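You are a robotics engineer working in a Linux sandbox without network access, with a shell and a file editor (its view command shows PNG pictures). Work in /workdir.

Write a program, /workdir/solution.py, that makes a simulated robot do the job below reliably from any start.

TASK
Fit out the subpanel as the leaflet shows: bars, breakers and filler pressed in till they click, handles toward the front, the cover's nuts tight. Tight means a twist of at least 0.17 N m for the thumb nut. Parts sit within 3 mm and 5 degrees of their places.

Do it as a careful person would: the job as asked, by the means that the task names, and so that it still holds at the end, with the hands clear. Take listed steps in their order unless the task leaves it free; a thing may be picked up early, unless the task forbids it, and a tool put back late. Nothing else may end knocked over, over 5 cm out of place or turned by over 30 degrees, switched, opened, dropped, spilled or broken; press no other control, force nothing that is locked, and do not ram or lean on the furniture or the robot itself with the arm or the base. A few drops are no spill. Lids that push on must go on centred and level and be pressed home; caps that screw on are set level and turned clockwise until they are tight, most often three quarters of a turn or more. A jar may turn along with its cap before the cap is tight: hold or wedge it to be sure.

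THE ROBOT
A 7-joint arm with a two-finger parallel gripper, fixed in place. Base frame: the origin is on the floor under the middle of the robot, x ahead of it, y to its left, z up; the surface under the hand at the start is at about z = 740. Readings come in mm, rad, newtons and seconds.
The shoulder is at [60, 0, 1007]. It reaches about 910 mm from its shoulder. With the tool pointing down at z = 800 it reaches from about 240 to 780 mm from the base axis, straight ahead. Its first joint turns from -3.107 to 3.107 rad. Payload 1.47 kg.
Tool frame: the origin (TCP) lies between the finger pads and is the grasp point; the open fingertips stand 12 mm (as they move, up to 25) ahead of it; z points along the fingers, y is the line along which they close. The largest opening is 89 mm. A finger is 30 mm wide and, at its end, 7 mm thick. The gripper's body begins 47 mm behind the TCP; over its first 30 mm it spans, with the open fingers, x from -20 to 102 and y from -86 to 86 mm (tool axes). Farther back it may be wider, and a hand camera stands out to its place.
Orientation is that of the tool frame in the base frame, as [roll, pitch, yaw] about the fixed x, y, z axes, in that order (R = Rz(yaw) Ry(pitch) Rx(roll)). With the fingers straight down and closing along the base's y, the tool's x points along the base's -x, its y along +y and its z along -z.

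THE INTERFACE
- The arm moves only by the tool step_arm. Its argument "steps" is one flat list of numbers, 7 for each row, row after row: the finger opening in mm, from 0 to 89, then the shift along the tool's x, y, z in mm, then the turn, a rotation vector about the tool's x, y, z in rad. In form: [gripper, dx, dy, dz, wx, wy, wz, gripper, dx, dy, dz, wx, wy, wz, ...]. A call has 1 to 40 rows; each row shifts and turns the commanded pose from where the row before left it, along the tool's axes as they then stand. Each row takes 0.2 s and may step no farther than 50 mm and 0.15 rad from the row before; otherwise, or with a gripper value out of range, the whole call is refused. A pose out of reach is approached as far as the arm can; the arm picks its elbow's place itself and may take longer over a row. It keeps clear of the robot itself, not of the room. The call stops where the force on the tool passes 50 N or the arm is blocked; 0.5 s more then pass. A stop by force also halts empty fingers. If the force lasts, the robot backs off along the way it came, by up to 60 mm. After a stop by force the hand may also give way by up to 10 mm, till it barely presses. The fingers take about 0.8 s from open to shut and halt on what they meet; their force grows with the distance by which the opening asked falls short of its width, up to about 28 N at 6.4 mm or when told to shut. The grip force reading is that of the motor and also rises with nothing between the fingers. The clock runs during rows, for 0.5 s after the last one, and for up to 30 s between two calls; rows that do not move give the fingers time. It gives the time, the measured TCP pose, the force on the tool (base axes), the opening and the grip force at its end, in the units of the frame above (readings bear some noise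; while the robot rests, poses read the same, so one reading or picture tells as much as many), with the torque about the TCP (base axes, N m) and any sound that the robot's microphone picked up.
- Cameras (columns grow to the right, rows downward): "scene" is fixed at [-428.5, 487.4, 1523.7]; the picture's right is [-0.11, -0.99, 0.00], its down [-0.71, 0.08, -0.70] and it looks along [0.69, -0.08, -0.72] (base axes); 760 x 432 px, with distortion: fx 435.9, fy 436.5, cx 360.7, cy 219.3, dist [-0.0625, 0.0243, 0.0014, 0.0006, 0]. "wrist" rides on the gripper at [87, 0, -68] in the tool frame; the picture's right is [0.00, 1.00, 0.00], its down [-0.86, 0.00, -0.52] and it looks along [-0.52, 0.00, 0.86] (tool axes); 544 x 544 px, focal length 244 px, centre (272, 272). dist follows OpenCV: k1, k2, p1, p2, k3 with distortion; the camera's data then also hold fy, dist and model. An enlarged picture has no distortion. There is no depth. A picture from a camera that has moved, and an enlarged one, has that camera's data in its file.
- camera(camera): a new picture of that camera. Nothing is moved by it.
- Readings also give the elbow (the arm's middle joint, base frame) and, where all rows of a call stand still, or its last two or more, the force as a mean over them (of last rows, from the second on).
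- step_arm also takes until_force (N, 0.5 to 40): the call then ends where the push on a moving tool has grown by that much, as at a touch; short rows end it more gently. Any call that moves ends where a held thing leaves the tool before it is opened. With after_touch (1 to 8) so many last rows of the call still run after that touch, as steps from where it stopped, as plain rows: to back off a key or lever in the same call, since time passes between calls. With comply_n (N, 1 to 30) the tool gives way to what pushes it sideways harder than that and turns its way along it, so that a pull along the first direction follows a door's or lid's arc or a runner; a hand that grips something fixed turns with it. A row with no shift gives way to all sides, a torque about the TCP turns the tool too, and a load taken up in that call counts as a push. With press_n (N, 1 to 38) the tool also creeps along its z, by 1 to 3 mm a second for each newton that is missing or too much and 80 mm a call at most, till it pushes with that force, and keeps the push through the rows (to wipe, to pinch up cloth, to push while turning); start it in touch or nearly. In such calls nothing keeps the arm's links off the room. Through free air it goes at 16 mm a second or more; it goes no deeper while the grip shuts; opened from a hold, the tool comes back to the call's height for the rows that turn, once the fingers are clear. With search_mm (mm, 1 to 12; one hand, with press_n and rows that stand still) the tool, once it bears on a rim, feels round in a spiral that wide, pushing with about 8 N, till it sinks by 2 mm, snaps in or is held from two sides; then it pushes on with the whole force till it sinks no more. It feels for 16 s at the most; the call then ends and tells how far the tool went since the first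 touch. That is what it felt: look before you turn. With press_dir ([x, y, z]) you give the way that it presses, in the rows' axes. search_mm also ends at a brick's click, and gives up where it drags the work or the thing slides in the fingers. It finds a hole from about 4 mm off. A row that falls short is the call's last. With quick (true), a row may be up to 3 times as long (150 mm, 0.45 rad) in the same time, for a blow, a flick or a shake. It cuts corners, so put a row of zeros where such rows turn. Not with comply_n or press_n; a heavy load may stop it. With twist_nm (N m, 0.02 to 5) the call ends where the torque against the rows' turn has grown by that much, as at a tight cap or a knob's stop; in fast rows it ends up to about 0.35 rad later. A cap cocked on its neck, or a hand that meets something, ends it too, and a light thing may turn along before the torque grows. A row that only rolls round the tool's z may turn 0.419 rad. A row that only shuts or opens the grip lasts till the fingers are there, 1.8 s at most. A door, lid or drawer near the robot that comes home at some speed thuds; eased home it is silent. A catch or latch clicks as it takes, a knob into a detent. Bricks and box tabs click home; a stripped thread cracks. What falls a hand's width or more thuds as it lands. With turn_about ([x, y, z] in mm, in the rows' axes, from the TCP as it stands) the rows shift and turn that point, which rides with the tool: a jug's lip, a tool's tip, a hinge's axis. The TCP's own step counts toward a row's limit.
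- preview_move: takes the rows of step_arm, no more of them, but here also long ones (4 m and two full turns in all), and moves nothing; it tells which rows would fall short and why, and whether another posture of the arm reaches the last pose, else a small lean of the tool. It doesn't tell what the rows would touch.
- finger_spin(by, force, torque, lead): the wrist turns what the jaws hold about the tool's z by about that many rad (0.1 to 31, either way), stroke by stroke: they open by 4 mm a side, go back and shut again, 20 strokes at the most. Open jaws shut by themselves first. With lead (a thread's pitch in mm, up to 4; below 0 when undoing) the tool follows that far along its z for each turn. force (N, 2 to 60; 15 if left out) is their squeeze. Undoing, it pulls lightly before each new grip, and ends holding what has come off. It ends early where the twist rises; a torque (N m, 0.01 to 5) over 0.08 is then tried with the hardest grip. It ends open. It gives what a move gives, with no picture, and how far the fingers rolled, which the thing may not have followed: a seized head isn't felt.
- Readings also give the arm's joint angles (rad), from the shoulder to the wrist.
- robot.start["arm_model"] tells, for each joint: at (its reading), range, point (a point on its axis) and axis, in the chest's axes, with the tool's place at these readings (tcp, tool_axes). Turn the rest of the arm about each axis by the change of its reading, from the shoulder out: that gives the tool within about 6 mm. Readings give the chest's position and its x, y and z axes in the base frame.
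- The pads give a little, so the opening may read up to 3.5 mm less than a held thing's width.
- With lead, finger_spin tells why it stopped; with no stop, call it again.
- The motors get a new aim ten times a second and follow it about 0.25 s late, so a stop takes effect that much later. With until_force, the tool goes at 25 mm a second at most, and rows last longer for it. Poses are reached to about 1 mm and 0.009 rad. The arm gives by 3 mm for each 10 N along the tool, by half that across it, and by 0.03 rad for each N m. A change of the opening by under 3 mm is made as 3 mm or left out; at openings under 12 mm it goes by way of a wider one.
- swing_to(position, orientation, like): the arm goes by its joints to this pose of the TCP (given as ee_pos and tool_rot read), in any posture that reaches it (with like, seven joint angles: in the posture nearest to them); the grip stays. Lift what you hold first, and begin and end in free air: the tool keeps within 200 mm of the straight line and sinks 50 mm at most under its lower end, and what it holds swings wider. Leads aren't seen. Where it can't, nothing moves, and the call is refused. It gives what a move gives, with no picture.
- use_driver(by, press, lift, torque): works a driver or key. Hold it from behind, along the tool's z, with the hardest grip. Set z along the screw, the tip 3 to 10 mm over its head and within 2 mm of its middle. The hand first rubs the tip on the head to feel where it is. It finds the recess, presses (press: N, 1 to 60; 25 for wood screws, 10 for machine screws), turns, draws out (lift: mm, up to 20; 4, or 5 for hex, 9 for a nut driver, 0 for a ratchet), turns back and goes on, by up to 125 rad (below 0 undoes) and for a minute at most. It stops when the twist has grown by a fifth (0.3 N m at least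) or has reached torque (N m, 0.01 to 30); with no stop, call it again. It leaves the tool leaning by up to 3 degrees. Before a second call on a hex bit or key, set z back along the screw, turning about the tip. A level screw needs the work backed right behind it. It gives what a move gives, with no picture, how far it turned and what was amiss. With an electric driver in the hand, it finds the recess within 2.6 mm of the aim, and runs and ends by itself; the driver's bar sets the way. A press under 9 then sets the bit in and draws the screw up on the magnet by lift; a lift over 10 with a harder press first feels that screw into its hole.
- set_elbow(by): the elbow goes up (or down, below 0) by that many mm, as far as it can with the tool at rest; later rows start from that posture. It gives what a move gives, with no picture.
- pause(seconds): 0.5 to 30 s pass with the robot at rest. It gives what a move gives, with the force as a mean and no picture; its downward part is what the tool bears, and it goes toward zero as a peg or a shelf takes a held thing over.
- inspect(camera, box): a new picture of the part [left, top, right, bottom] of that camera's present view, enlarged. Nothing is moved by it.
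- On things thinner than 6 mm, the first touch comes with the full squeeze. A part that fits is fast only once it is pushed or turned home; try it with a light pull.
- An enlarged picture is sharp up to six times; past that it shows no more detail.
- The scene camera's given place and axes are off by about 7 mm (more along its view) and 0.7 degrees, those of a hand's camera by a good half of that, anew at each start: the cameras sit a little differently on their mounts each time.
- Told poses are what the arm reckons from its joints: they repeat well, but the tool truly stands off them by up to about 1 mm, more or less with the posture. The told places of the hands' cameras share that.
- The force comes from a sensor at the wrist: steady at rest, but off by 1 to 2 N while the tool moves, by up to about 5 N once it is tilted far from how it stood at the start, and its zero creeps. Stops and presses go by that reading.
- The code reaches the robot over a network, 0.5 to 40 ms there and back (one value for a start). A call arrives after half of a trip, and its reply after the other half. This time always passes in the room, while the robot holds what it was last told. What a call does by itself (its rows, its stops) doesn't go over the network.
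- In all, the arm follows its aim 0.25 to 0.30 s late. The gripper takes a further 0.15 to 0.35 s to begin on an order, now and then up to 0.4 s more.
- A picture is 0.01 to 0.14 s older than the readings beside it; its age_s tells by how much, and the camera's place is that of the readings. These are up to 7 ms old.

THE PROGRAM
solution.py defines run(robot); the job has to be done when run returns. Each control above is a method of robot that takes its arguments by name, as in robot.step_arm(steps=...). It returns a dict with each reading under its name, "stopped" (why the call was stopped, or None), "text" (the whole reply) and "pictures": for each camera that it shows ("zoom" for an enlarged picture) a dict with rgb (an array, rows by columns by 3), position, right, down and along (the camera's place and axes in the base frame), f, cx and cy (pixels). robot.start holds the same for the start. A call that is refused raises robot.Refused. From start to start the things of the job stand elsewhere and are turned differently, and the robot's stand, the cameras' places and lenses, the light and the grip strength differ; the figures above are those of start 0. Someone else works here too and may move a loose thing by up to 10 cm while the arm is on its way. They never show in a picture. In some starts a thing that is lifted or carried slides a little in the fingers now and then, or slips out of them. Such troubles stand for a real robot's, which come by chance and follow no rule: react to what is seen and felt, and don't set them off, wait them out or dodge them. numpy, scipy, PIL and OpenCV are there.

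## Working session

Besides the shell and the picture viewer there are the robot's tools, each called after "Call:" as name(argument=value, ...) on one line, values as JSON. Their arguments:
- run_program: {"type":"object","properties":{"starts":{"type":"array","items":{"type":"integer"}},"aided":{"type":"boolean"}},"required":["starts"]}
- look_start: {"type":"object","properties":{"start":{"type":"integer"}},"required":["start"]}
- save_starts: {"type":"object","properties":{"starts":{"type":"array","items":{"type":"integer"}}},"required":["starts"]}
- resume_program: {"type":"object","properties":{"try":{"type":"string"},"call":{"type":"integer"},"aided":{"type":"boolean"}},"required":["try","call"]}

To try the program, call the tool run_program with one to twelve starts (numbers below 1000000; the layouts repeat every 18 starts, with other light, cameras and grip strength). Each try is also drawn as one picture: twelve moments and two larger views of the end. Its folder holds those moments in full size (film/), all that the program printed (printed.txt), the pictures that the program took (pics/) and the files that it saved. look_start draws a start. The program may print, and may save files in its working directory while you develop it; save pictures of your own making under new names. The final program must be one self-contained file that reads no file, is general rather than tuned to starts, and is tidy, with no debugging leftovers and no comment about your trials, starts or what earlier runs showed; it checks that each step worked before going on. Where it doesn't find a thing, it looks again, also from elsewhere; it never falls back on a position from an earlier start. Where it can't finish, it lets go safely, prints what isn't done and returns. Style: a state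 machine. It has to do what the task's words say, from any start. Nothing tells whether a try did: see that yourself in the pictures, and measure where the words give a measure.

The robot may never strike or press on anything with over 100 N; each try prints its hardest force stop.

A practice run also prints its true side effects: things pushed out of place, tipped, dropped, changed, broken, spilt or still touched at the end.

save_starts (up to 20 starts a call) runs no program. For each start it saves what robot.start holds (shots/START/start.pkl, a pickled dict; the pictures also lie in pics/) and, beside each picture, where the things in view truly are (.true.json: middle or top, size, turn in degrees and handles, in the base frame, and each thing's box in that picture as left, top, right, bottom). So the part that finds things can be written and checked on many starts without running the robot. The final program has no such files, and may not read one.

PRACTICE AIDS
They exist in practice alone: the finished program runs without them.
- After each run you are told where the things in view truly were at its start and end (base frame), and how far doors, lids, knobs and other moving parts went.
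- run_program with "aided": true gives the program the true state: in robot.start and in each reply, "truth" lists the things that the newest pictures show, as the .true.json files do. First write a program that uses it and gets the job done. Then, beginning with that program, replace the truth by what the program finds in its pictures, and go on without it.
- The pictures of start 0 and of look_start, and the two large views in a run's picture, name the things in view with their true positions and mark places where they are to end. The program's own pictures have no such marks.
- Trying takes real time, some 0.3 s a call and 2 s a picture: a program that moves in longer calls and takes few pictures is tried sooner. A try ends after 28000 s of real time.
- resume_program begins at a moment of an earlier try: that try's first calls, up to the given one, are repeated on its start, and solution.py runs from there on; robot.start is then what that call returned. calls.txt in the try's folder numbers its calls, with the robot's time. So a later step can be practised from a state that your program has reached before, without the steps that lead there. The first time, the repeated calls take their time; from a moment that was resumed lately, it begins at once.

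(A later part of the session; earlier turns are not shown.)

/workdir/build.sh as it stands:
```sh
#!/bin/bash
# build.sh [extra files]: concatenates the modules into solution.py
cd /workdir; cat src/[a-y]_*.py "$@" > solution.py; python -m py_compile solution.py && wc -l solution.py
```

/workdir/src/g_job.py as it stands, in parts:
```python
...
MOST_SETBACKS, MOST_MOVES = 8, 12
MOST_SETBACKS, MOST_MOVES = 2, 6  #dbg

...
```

```bash
cd /workdir; cat src/f_plan.py
```

```text
# ---------------------------------------------------------------- room to move

LIFT = 100.0


class Room:
    """What stands where, and where that leaves room for the arm."""

    def __init__(self, kinematics):
        self.kinematics = kinematics
        self.floor = BENCH_Z
        self.fixed, self.boards, self.stand, self.loose = [], [], [], []

    def solids(self, without=None):
        return self.fixed + self.boards + self.stand + [thing.solid for thing in self.loose if thing is not without]

    def hand_spare(self, T, opening, solids, rise=0.0):
        """The room that the hand has beyond its margins, at T and on its way up; below 0 if too little."""
        fingers = finger_shape(round(opening))
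        if lowest(fingers, T) < self.floor or lowest(PALM, T) < self.floor + 5:
            return -1.0
        spare = 25.0
        for shape, margin in ((PALM, 7.0), (fingers, 2.5)):
            for solid in solids:
                spare = min(spare, gap((shape, T), solid, rise) - margin)
                if spare < 0:
                    return spare
        return spare

    def arm_spare(self, centres, radii, solids):
        distances = [shape.distance(apply(inverse(T), centres)) for shape, T in solids
                     if (np.linalg.norm(centres - apply(T, shape.middle), axis=1) - radii).min() < shape.radius + 35]
        return (np.min([centres[:, 2] - self.floor] + distances, axis=0) - radii).min() - 8

    def posture(self, T, opening, solids, rise=0.0, spare=0.0):
        """The joints at rise above T, if the arm can go straight down from there with room to spare."""
        if self.hand_spare(T, opening, solids, rise) < spare:
            return None
        joints = self.kinematics.solve(T)
        if joints is None or self.arm_spare(*self.kinematics.balls(joints)[1:], solids) < spare:
            return None
        return self.kinematics.solve(moved(T, EZ * rise), joints)

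    def routes(self, start, goal, opening, load, solids):
        """Lists of postures by way of which the arm swings clear from start to goal.

        load is the held thing as a solid in the tool's frame, or None."""
        def spare(joints):
            T, centres, radii = self.kinematics.balls(joints)
            found = [self.hand_spare(T, opening, solids), self.arm_spare(centres, radii, solids)]
            if load:
                found += [gap((load[0], T @ load[1]), solid) - 3 for solid in solids]
                found += [lowest(load[0], T @ load[1]) - self.floor - 20]
            return min(found)

        def clear(a, b):
            n = int((np.abs(b - a) * (800, 700, 400, 550, 300, 350, 200)).max() / 25) + 3
            return all(spare(joints) >= needed for joints in np.linspace(a, b, n)[1:-1])

        def raised(joints, by):
            return np.r_[joints[0], max(joints[1] - by, Kinematics.LOW[1]), joints[2:]]

        needed = min(10, spare(start) - 1, spare(goal) - 1)
        options = [[]]
        for by in (0.12, 0.3, 0.55):
            options += [[raised((start + goal) / 2, by)], [raised(start, by), raised(goal, by)]]
        for vias in options:
            stops = [start, *vias, goal]
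            if all(clear(a, b) for a, b in zip(stops, stops[1:])):
                yield vias

    def viewpoints(self, target, distance, sight=-EZ):
        """Poses and joints from which the camera sees the target along about that line of sight."""
        outward = heading(target - self.kinematics.shoulder)
        options = []
        for swivel, lean, extra in itertools.product(steps(150, 30) * DEG, (0, -15, -31, -48, -62), (0, 70)):
            T = aiming(target, distance + extra, level(outward + swivel), lean * DEG)
            miss = np.linalg.norm((T @ CAMERA)[:3, 2] - sight)
            options.append((miss + 0.1 * abs(swivel) + 0.002 * abs(lean) + 0.002 * extra, T))
        for _, T in sorted(options, key=lambda option: option[0]):
            joints = self.posture(T, OPEN, self.solids(), spare=20)
            if joints is not None and joints[1] > -0.7 and joints[5] > 0.2:
                yield T, joints


# ---------------------------------------------------------------- how the parts are handled

@dataclass
class Handling:
    """How a kind of part is held while it is fitted, in its own frame."""
    tips: tuple             # the point midway between the fingertips
    sides: tuple            # headings that the hand's camera may have, in degrees
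    width: float            # of the part between the fingers
    opening: float          # of the fingers on their way to the part
    release: float          # of the fingers as they leave it in its seat
    yaws: tuple = (0,)      # turns that make no difference to the seated part, in degrees
    bears: float = 2.0      # how high over its seat it first bears when it is in line
    top: tuple = None       # where shut fingers can press on it, clear of handles and buttons
    leans: tuple = (0,)     # that the hand may have, in degrees
    piece: int = 0          # the piece by which it is moved about on the bench


def breaker_handling(top=None):
    return Handling((0, 0, SHOULDER_Z + 2), (0, 180), NOSE_LENGTH, 60, 52, top=top)


HANDLING = {
    'terminal bar': Handling((0, 0, 6), (0, 180), 10, 28, 18, (0, 180), top=(0, 0, 17)),
    'double breaker': breaker_handling((0, 10, NOSE_Z)),
    'single breaker': breaker_handling((0, 10, NOSE_Z)),
    'arc fault breaker': breaker_handling(),
    'ground fault breaker': breaker_handling(),
    'panel cover': Handling((0, HANDLE_Y, 5), (0, 180), 8, 30, 26, leans=(0, -12, 12, -24, 24)),
    'thumb nut': Handling((0, 0, 7.5), range(0, 360, 30), 24, 40, 36, range(0, 360, 30), bears=7.0),
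    'filler plate': Handling((0, 0, 13), (90, -90), 6, 20, 13, (0, 180), top=(0, 0, 19.6), piece=2),
}


@dataclass
class Task:
    """A part and its seat in the panel frame. The fingers are wider than a breaker, so they
    hold it aside, away from a neighbour; one that is hemmed in on both sides is let go early."""
    name: str
    kind: str
    seat: tuple
    aside: float = 0.0
    hemmed_in: bool = False


def breaker_task(kind, *slots, **options):
    name = f"{kind} in slot {'-'.join(map(str, slots))}"
    return Task(name, kind, (slot_x(np.mean(slots)), SLOT_Y, PAN_Z), **options)


TASKS = [
    Task('left terminal bar', 'terminal bar', (-HOLDER_X, HOLDER_Y, PAN_Z)),
    Task('right terminal bar', 'terminal bar', (HOLDER_X, HOLDER_Y, PAN_Z)),
    breaker_task('double breaker', 1, 2),
    breaker_task('arc fault breaker', 3, aside=4.5),
    breaker_task('arc fault breaker', 7),
    breaker_task('single breaker', 4, aside=4.5),
    breaker_task('ground fault breaker', 5, aside=4.5),
    breaker_task('single breaker', 6, hemmed_in=True),
    Task('cover', 'panel cover', (0, 0, RIM_Z)),
    Task('left thumb nut', 'thumb nut', (-STUD_X, STUD_Y, RIM_Z + 2)),
    Task('right thumb nut', 'thumb nut', (STUD_X, STUD_Y, RIM_Z + 2)),
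    Task('filler in slot 8', 'filler plate', (slot_x(8), SLOT_Y, RIM_Z - 3)),
]


# ---------------------------------------------------------------- planning a move

@dataclass
class Move:
    """One trip of a thing in the fingers."""
    thing: Thing
    hold: np.ndarray            # the hand's pose in the thing's frame
    width: float
    opening: float
    goal: np.ndarray = None     # the thing's pose when the fingers open
    rest: np.ndarray = None     # its pose after that, if it is set down on the bench


def pinch(tips, side, width, lean=0.0):
    """The hand's pose with its fingertips at a point."""
    T = leaning(side, lean)
    return moved(T, tips - T[:3, 2] * tip_reach(width))


def turns_to_upright(T):
    return int(round(1 - T[2, 2]))


def pad_share(hand, width, corners):
    """How well the finger pads cover a convex piece, from 0 to 1."""
    face = cv2.convexHull(np.float32(apply(inverse(hand), corners)[:, [0, 2]]))
    tip = tip_reach(width)
    pad = np.float32(rectangle(both(15), (tip - 30, tip), 0)[:, :2])
    return cv2.intersectConvexConvex(face, pad)[0] / np.prod(np.minimum(cv2.minAreaRect(face)[1], 28))


class Planner:
    """Chooses the next move for a thing: into its seat, upright, or to where there is room for that."""

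    def __init__(self, room, panel):
        self.room, self.panel, self.clearings = room, panel, None

    def plan(self, thing, task):
        solids = self.room.solids(thing)
        move = self.fitting(thing, task, solids)
        if move:
            return move

        def fits(later):
            return self.fitting(later, task, solids, 5) or not later.upright

        def takes(move, T, spare=0):
            return self.room.posture(T @ move.hold, move.opening, solids, LIFT, spare) is not None

        flips = self.grips(thing, True)
        move = self.setting_down([flip for flip in flips if takes(flip, thing.pose)], fits)
        if move:
            return move
        if not thing.upright:
            flips = list(itertools.islice((flip for flip in flips if self.setting_down([flip], fits)), 8))
        move = self.moving(thing, fits if thing.upright else lambda later: any(takes(f, later.pose, 5) for f in flips))
        for other in sorted(self.room.loose, key=lambda other: gap(other.solid, thing.solid)):
            if not move and other is not thing and other.kind != 'panel cover' and gap(other.solid, thing.solid) < 80:
                move = self.moving(other, lambda later: gap(later.solid, thing.solid) > 150)
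        return move

    def fitting(self, thing, task, solids, spare=0):
        """The move that takes an upright thing to its seat, or None."""
        if not thing.upright:
            return None
        how = HANDLING[thing.kind]
        options = []
        for side, lean in itertools.product(np.multiply(how.sides, DEG), np.multiply(how.leans, DEG)):
            hold = pinch(how.tips + EX * task.aside + EZ * 15 * np.sin(abs(lean)), level(side), how.width, lean)
            hand = thing.pose @ hold
            options.append((min(12, self.room.hand_spare(hand, how.opening, solids, LIFT)) - 100 * abs(lean)
                            + hand[:3, 0] @ self.room.kinematics.outward(thing.middle), hold))
        for _, hold in sorted(options, key=lambda option: -option[0]):
            if self.room.posture(thing.pose @ hold, how.opening, solids, LIFT, spare) is None:
                continue
            goals = [self.panel @ flat(*task.seat, yaw * DEG) for yaw in how.yaws]
            for goal in sorted(goals, key=lambda goal: -(goal @ hold)[:3, 0] @ self.room.kinematics.outward(goal[:3, 3])):
                if self.room.posture(goal @ hold, how.release, self.room.boards, LIFT) is not None:
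                    return Move(thing, hold, how.width, how.opening, goal)
        return None

    def grips(self, thing, tipping):
        """Moves that set a thing down again as it lies, or else tipped a quarter turn toward
        upright; the best first, with their goal and rest given over the origin."""
        found = {}
        corners = apply(thing.pose, thing.shape.pieces[HANDLING[thing.kind].piece].corners)
        sides = [s * axis for axis in thing.pose[:3, :3].T if abs(axis[2]) < 0.3 for s in both(1)]
        if thing.kind == 'thumb nut':
            sides = [level(angle) for angle in np.arange(0, 360, 30) * DEG]
        for side, way in itertools.product(sides, both(1) if tipping else (0,)):
            side = level(heading(side))
            across = np.cross(EZ, side)
            width = np.ptp(corners @ across)
            rest = rested(thing.kind, turn(across * way * np.pi / 2) @ thing.pose)
            if width > OPEN - 8 or turns_to_upright(rest) != turns_to_upright(thing.pose) - abs(way):
                continue
            opening = min(OPEN, width + 14)
            topple = np.arctan2(np.ptp(apply(rest, thing.shape.corners) @ side) / 2, apply(rest, thing.shape.middle)[2])
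            offset = max(np.ptp(corners @ side) / 2 - 18, 0)
            variants = [(0, 0), (0.3, 0), (0.55, 0)] if tipping else {(0, 0), (0, offset), (0, -offset)}
            for lean, depth, (short, along) in itertools.product(
                    np.arange(-70, 31, 5 if tipping else 10) * DEG, (10, 0, -10), variants):
                swing = way * (np.pi / 2 - short * topple)
                if not -72 * DEG < lean + swing < 32 * DEG:
                    continue
                goal = rested(thing.kind, turn(across * swing) @ thing.pose)
                hand = pinch(corners.mean(0) + side * along + leaning(side, lean)[:3, 2] * depth, side, width, lean)
                hold = self.cleared(thing, inverse(thing.pose) @ hand, width, goal)
                share = pad_share(thing.pose @ hold, width, corners)
                if share > 0.24 and gap((PALM, hold), (thing.shape, np.eye(4))) > 4:
                    merit = share - 0.5 * short - 0.3 * abs(lean) - 0.2 * abs(lean + swing) - 0.015 * abs(along)
                    like = (heading(side), way, lean, short, along)
                    if like not in found or found[like][0] < merit:
                        found[like] = (merit, Move(thing, hold, width, opening, goal, rest))
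        return [move for _, move in sorted(found.values(), key=lambda option: -option[0])]

    def cleared(self, thing, hold, width, goal):
        """The hold, shifted till the hand is clear of the bench at both ends of the move and of the thing's ledges."""
        for T, floor in ((thing.pose, self.room.floor + 1.5), (goal, 0.5)) * 2:
            lack = max(floor - lowest(finger_shape(round(width)), T @ hold), floor + 5 - lowest(PALM, T @ hold))
            hold = moved(hold, T[2, :3] * max(lack, 0))
        for _ in range(12):
            if gap((finger_shape(round(width) + 4), hold), (thing.shape, np.eye(4))) < 1.2:
                hold = moved(hold, thing.pose[2, :3] * 1.5)
        return hold

    def moving(self, thing, good):
        """A move that sets a thing down as it lies, but in a good place; or None."""
        solids = self.room.solids(thing)
        return self.setting_down([move for move in self.grips(thing, False) if self.room.posture(
            thing.pose @ move.hold, move.opening, solids, LIFT) is not None], good)

    def setting_down(self, moves, good):
        """The first of some moves of one thing for which there is a good place on the bench, or None."""
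        if not moves:
            return None
        thing = moves[0].thing
        solids = self.room.solids(thing)
        for spare, move, spot in itertools.product((12, 0), moves[:12], self.spots(thing, solids)):
            outward = self.room.kinematics.outward(spot)
            facing = heading(outward) - heading((move.goal @ move.hold)[:3, 1]) + np.pi / 2
            for swivel in sorted(steps(150, 30) * DEG, key=abs):
                place = flat(*spot[:2], self.room.floor, facing + swivel)
                if self.room.posture(place @ move.goal @ move.hold, move.opening, solids, LIFT, spare) is None:
                    continue
                if good(Thing(thing.kind, place @ move.rest)):
                    return replace(move, goal=place @ move.goal, rest=place @ move.rest)
        return None

    def spots(self, thing, solids):
        """Free points of the bench within easy reach, the best first."""
        points, widths = self.clearings
        distances = np.min([shape.distance(apply(inverse(T), points + EZ * 6)) for shape, T in solids], axis=0)
        free = np.minimum(distances, widths) - thing.shape.radius
        reach = np.linalg.norm((points - self.room.kinematics.shoulder)[:, :2], axis=1)
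        cost = np.abs(reach - 480) / 100 + np.linalg.norm(points - thing.middle, axis=1) / 300 - np.minimum(free, 60) / 25
        usable = np.flatnonzero((free > 8) & (reach > 280) & (reach < 660))
        chosen = []
        for point in points[usable[np.argsort(cost[usable])]]:
            if all(np.linalg.norm(point - other) > 55 for other in chosen):
                chosen.append(point)
        return chosen[:14]
```

View /workdir/runs/015_start9/film.png

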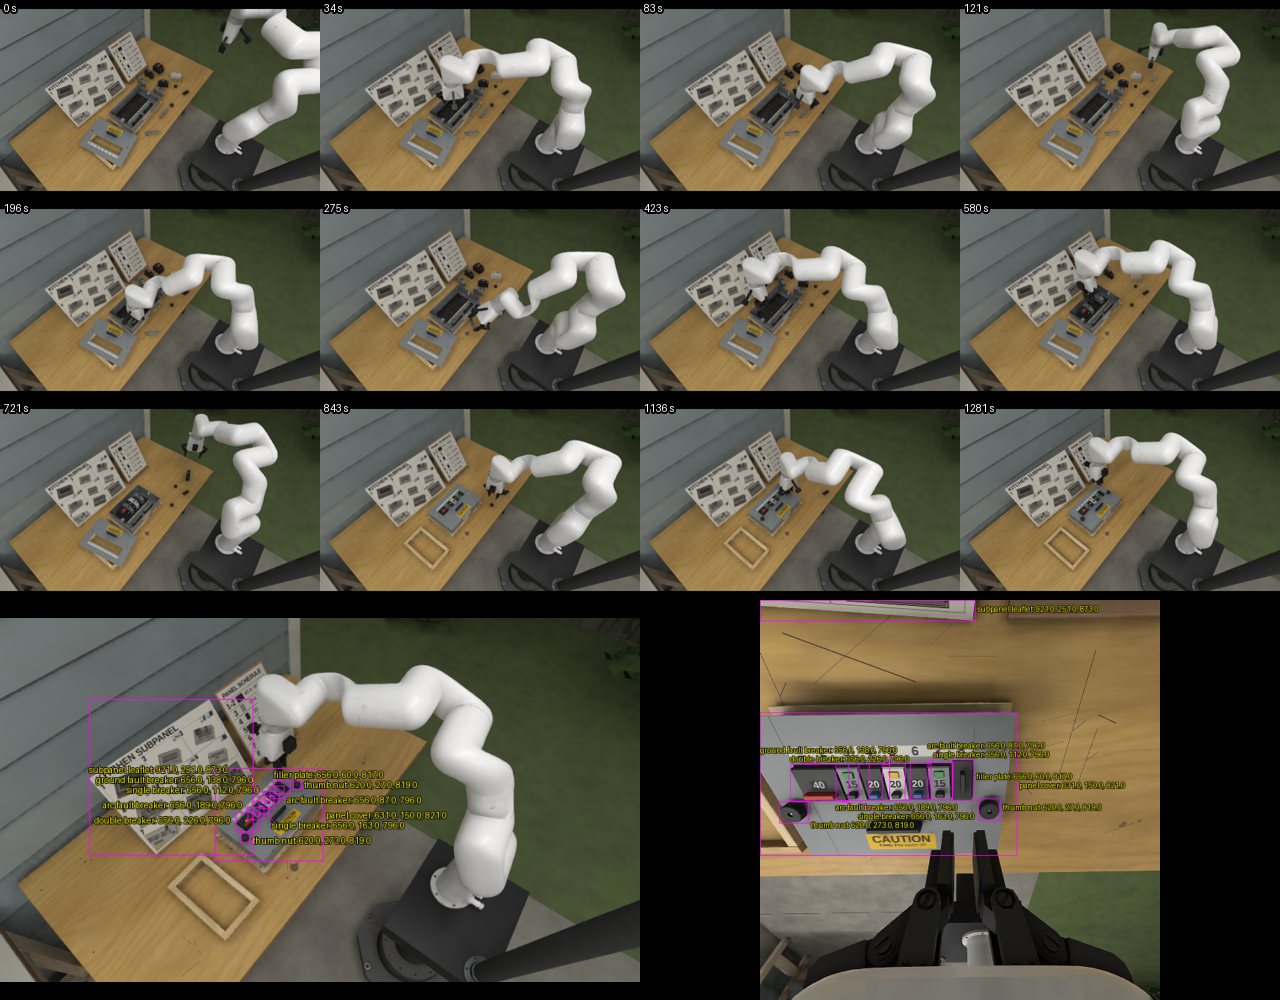

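```bash
cd /workdir; sed -i 's/^MOST_SETBACKS, MOST_MOVES = 2, 6  #dbg/MOST_SETBACKS, MOST_MOVES = 3, 10  #dbg/' src/g_job.py; ./build.sh dev/log.py; cat dev/log.py dev/lib.py dev/sub.py dev/calls.py; grep -E "held|bears|Setback|plan " runs/015_start1/printed.txt | cut -c1-100
```

```text
1817 solution.py


# ---- dev logger
import pickle, time, traceback
class Logged:
    def __init__(s, robot):
        s.r = robot; s.Refused = robot.Refused; s.start = robot.start; s.calls = [('start', {}, s.pack(robot.start))]
    def pack(s, rep):
        rep = dict(rep)
        rep['pictures'] = {k: dict(p, rgb=cv2.imencode('.png', np.ascontiguousarray(p['rgb'][..., :3]))[1]) for k, p in rep.get('pictures', {}).items()}
        return rep
    def __getattr__(s, name):
        def f(**kw):
            try:
                rep = getattr(s.r, name)(**kw)
            except s.Refused as e:
                s.calls.append((name, kw, str(e))); raise
            s.calls.append((name, kw, s.pack(rep)))
            return rep
        return f
_run = run
_print = print
_log = []
def print(*a):
    _print('[%d]' % (len(_log[0].calls) - 1), *a)
def xyt(T): return np.r_[T[:3,3],heading(T[:3,0])/DEG]
def run(robot):
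    np.set_printoptions(suppress=True, precision=2, linewidth=170)
    r = Logged(robot); _log[:] = [r]; t = time.process_time()
    try:
        _run(r)
    except Exception:
        _print(traceback.format_exc())
    finally:
        pickle.dump(r.calls, open('log.pkl', 'wb'))
        _print('cpu', round(time.process_time() - t), 'calls', len(r.calls), 'pics', sum(1 for c in r.calls if isinstance(c[2], dict) and c[2]['pictures']))
_plan = Planner.plan
def _logged_plan(self, thing, task):
    r = self.room; t = time.process_time()
    name = lambda s: [k for k, v in SHAPES.items() if v is s][0]
    state = dict(panel=self.panel, clearings=self.clearings, floor=r.floor, fixed=[(name(s), T) for s, T in r.fixed[1:]], boards=[(s.high[0] - 10, T) for s, T in r.boards],
                 stand=[T for s, T in r.stand], loose=[(x.kind, x.pose.copy()) for x in r.loose], thing=r.loose.index(thing), task=TASKS.index(task))
    pickle.dump(state, open('plan%d.pkl' % (len(_log[0].calls) - 1), 'wb'))
    return _plan(self, thing, task)
Planner.plan = _logged_plan
import glob,pickle,sys,os,json,time
for _f in sorted(glob.glob('/workdir/src/[a-y]_*.py')): exec(compile(open(_f).read(),_f,'exec'))
np.set_printoptions(suppress=True,precision=3,linewidth=170)
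CAM=pose((87.04,0,-67.47),np.c_[EY,(-.8559,0,-.5171),(-.5171,0,.8559)])
def loadv(f,mount=np.eye(4),gap=None):
    pic,rep=pickle.load(open(f,'rb'))[:2]
    told=pose(pic['position'],Rotation.from_matrix(np.c_[pic['right'],pic['down'],pic['along']]).as_matrix())
    v=View(pic,told@inverse(CAM),gap or rep.get('finger_gap',88),mount); v.name=os.path.basename(f)[:-4]; v.rep=rep
    return v
def overlay(v,items=(),scale=1.,gam=.7,hand=False,others=()):
    im=(255*(v.rgb/255.)**gam).astype(np.uint8)
    if hand:
        m=v.hand_mask(0.01).astype(np.uint8); im[cv2.morphologyEx(m,cv2.MORPH_GRADIENT,np.ones((2,2)))>0]=(0,255,255)
    im=cv2.resize(im,None,fx=scale,fy=scale,interpolation=cv2.INTER_CUBIC)
    for shape,T in items:
        f=EdgeFit(shape,[v],None,[1],others,margin=1); w=f.visible(v,inverse(v.camera)@T)[0]
        for u in (v.project(apply(T,shape.points[w>0]))+.5)*scale-.5: cv2.circle(im,(int(u[0]*8),int(u[1]*8)),5,(255,0,255),-1,cv2.LINE_AA,3)
    return im
def show(ims,cols,f='/tmp/m.png'):
    h=max(i.shape[0] for i in ims); w=max(i.shape[1] for i in ims)
    out=np.zeros((h*((len(ims)+cols-1)//cols),w*cols,3),np.uint8)
    for j,i in enumerate(ims):
        if i.ndim==2: i=np.repeat(i[...,None],3,2)
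        out[j//cols*h:j//cols*h+i.shape[0],j%cols*w:j%cols*w+i.shape[1]]=i
    cv2.imwrite(f,out[:,:,::-1])
def xyt(T): return np.r_[T[:3,3],heading(T[:3,0])/DEG]
def loadlog(d):
    C=pickle.load(open(f'/workdir/runs/{d}/log.pkl','rb'))
    return C
def unpack(rep):
    if isinstance(rep,str): return rep
    rep=dict(rep); rep['pictures']={k:dict(p,rgb=cv2.imdecode(p['rgb'],cv2.IMREAD_COLOR)) for k,p in rep['pictures'].items()}
    return rep
def logviews(C,mount=np.eye(4),only=None):
    out=[]
    for i,(n,kw,rep) in enumerate(C):
        if isinstance(rep,str): continue
        if 'ee_pos' in rep: last=rep
        if n in('camera','inspect') and (only is None or i in only):
            r=unpack(rep); tool=pose(last['ee_pos'],Rotation.from_euler('xyz',last['tool_rot']).as_matrix())
            v=View(list(r['pictures'].values())[0],tool,last['finger_gap'],mount); v.n=i; v.kind=n; v.truth=r.get('truth'); out.append(v)
    return out
def survey(d):
    """panel, mount, survey views, truth"""
    f=f'/workdir/runs/{d}/cal.pkl'; C=loadlog(d); V=logviews(C); B=[v for v in V if v.kind=='inspect']
    if not os.path.exists(f):
        T=spot_box([v for v in V if v.n<B[0].n][-1])[0]; T=fit_resting(BOX,T,B[:1],reach=14,lift=10)[0]
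        pickle.dump(calibrate(T,B)[:2],open(f,'wb'))
    P,M=pickle.load(open(f,'rb'))
    for v in V: v.camera=v.tool@CAMERA@M
    s=int(d.split('start')[1])%18
    truth=json.load(open(f'/workdir/shots/{s}/pics/000_scene.true.json'))['things']
    return P,M,[v for v in V if v.n>B[-1].n],truth
def loadplan(d,n):
    s=pickle.load(open(f'/workdir/runs/{d}/plan{n}.pkl','rb')); room=Room(Kinematics(loadlog(d)[0][2]))
    room.floor=s['floor']; room.fixed=[(BOX,s['panel'])]+[(SHAPES[k],T) for k,T in s['fixed']]; room.boards=[(board_shape(w),T) for w,T in s['boards']]
    room.stand=[(STAND,T) for T in s['stand']]; room.loose=[Thing(*x) for x in s['loose']]
    pl=Planner(room,s['panel']); pl.clearings=s['clearings']
    return pl,room.loose[s['thing']],TASKS[s['task']]
def lean_of(T): return round(np.degrees(np.arcsin(-T[2,0])))
def sub(f,a,b):
    f='/workdir/src/'+[x for x in __import__('os').listdir('/workdir/src') if x.startswith(f+'_')][0]
    s=open(f).read(); assert s.count(a)==1,(f,a,s.count(a)); open(f,'w').write(s.replace(a,b))
def between(f,a,b,new):
    f='/workdir/src/'+[x for x in __import__('os').listdir('/workdir/src') if x.startswith(f+'_')][0]
    s=open(f).read(); assert s.count(a)==1,(f,a,s.count(a)); i=s.index(a); j=s.index(b,i+1) if b else len(s); open(f,'w').write(s[:i]+new+s[j:])
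exec(open('/workdir/dev/lib.py').read())
C=loadlog(sys.argv[1]); a,b=int(sys.argv[2]),int(sys.argv[3])
for i in range(a,min(b+1,len(C))):
    n,kw,r=C[i]
    k={x:(np.round(y,2).tolist() if x!='steps' else (len(y)//7,y[0],np.round(np.reshape(y,(-1,7))[:,1:].sum(0),2).tolist())) for x,y in kw.items() if x not in('camera','orientation','press_dir')}
    if n in('pause',): continue
    print(i,n,k,'->',r if isinstance(r,str) else [r.get(x) for x in ('ee_pos','wrist_force','finger_gap')+(('joint angles',) if len(sys.argv)>4 else ())]+[(r['stopped'] or '')[:90]]+[l[:160] for l in r['text'].split('\n') if l.split(':')[0] not in ('time_s','ee_pos','tool_rot','wrist_force','moment','finger_gap','finger_force','joint angles','elbow','chest position','chest axes',"joints allow a turn about the tool's z of") and not l.startswith(('stopped','mean')) and 'ee_pos' in r])
[66] plan terminal bar [-499.79 -158.      5.  ] from [ -59.78 -182.9     3.83] lean [0, 0] 16
[78]   held [ 0.33 -0.25 -5.01] 0.49 113 17.9 [ 1.03  0.37  0.03  1.85 -0.02  0.92  2.61]
[91] plan terminal bar [-500. -150.    0.] from [-500.18 -149.3     4.3 ] lean [-55, 17] 80
[105]   held [ 1.02 -0.79 39.89] 0.66 134 80.0 [ 0.55  0.28  0.52  2.17 -0.3   0.43 -2.93]
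[118] plan terminal bar final from [-497.44 -151.03    8.61] lean [0, 0] 10
[136]   held [ 1.27 -0.45 -3.31] 0.71 68 9.9 [ 0.17 -0.24 -0.02  2.53  0.    0.86 -1.42]
[143]   bears [-0.    0.14  5.35] [-0.4 -0.2 -0.1] 0
[144]   search [-0.82  0.29  2.85] [-0.2  0.   1. ] 0 stopped in row 2: it sank and bears again, or 
[156] plan terminal bar [ 520. -120.    0.] from [  92.31 -179.33    4.1 ] lean [-50, 22] 80
[171]   held [ 1.04 -0.26  7.09] 0.68 134 80.0 [-1.12  0.34  0.03  2.04  0.45  0.47  2.19]
[184] plan terminal bar final from [ 518.06 -122.53    9.02] lean [0, 0] 10
[196]   held [ 0.89  0.03 -6.85] 0.72 68 9.9 [-0.17 -0.24  0.02  2.52 -0.01  0.86  1.42]
[205]   bears [-0.05  0.32  3.66] [-0.8 -0.1  0.9] 0
[217] plan double breaker final from [373.01  96.25  32.41] lean [0, 0] 42
[234]   held [-1.54  0.97  7.02] 0.61 218 42.1 [ 0.02 -0.01  0.15  2.16  0.    0.99  1.74]
[248]   bears [ 0.03 -0.25  1.26] [-1.1 -0.6 -2.5] 0
[261] plan arc fault breaker final from [185.31 -88.53  32.78] lean [0, 0] 42
[273]   held [-0.51  0.53 -2.17] 0.63 166 42.1 [ 0.08 -0.03 -0.01  2.18  0.01  0.99  1.64]
[287]   bears [-0.   -0.25  1.22] [-0.4  0.   0.1] 0
[299] plan arc fault breaker [ 520. -120.    0.] from [221.31 100.52  10.86] lean [20, -64] 74
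[312]   held [-0.49 -0.28 15.93] 0.62 186 74.1 [-1.47  0.88  0.07  1.3   0.94  1.56 -2.25]
[325] plan arc fault breaker final from [ 523.32 -123.59   32.93] lean [0, 0] 42
[343]   held [-0.35  0.14 -3.18] 0.66 173 42.1 [-0.23 -0.02  0.08  2.17  0.01  0.99  1.42]
[358]   bears [0.05 0.21 9.  ] [-0.3  0.1 -1.5] 0
[359]   search [ 0.11 -0.45  1.61] [-1.1 -0.5  0.6] 0 stopped in row 2: it sank and bears again, or 
[371] plan single breaker final from [241.22 -18.57  33.35] lean [0, 0] 42
[384]   held [  0.41   1.94 -24.6 ] 0.6 150 42.1 [-0.24 -0.04  0.25  2.18  0.02  0.99  1.57]
[397]   bears [ 0.06 -0.2   7.87] [-1.1 -0.2 -0.6] 0
[398]   search [-0.05 -0.97  2.09] [-1.  -0.1  1. ] 0 stopped in row 2: it sank and bears again, or 
[410] plan ground fault breaker [ 400. -150.    0.] from [ 378.   -173.95   11.4 ] lean [25, -65] 74
[428]   held [-0.19  0.9  51.79] 0.49 181 74.1 [-1.36  0.88  0.05  1.27  0.64  1.92 -2.52]
[441] plan ground fault breaker final from [ 401.55 -149.8    33.16] lean [0, 0] 42
[458]   held [  1.1    0.88 -24.55] 0.63 166 42.1 [-0.09 -0.03  0.04  2.18  0.    1.    1.53]
[471]   bears [ 0.29 -0.25  7.37] [-0.7 -0.1 -1.5] 0
[484] plan single breaker final from [318.67 -33.26  33.56] lean [0, 0] 42
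[501]   held [  0.2    1.96 -12.88] 0.67 155 42.1 [-0.36 -0.03  0.27  2.17  0.01  1.    1.48]
[514]   bears [ 0.1  -0.13 10.42] [-0.7  0.5  0.7] 0
[521]   push bears 2.3012099725854114
[531] plan panel cover final from [-295.95  -29.42   28.6 ] lean [0, 0] 8
[544]   held [ 0.73  1.16 -8.08] 0.5 266 8.1 [ 0.02 -0.25 -0.02  2.38 -0.    1.01 -1.57]
[551]   bears [-0.01 -0.52 -0.87] [-1.4 -0.2 -2.6] 0
[562] plan thumb nut final from [ 149.34 -193.11    7.09] lean [0, 0] 24
[579]   held [ -6.04   6.32 -24.54] 0.75 68 24.8 [ 0.27 -0.11  0.02  2.23  0.01  1.02 -0.24]
[586]   bears [-0.3  -0.53  5.99] [-0.3 -1.3 -0.1] 0
[599] plan thumb nut final from [ 208.84 -202.3     6.52] lean [0, 0] 24
[617]   held [ -5.68   5.68 -29.69] 0.73 66 24.8 [-0.32 -0.11  0.03  2.23  0.    1.02  0.23]
[626]   bears [-0.62  0.53  5.33] [-0.4  0.1  0.1] 0
[639] plan filler plate final from [453.23  -7.98   8.97] lean [0, 0] 6
[656]   held [-1.57  1.04 38.74] 0.73 38 6.0 [-0.29 -0.02  0.09  2.13  0.    1.03 -0.2 ]
[659]   bears [ 0.53 -0.08  2.64] [-0.5  0.  -0.4] 0
```

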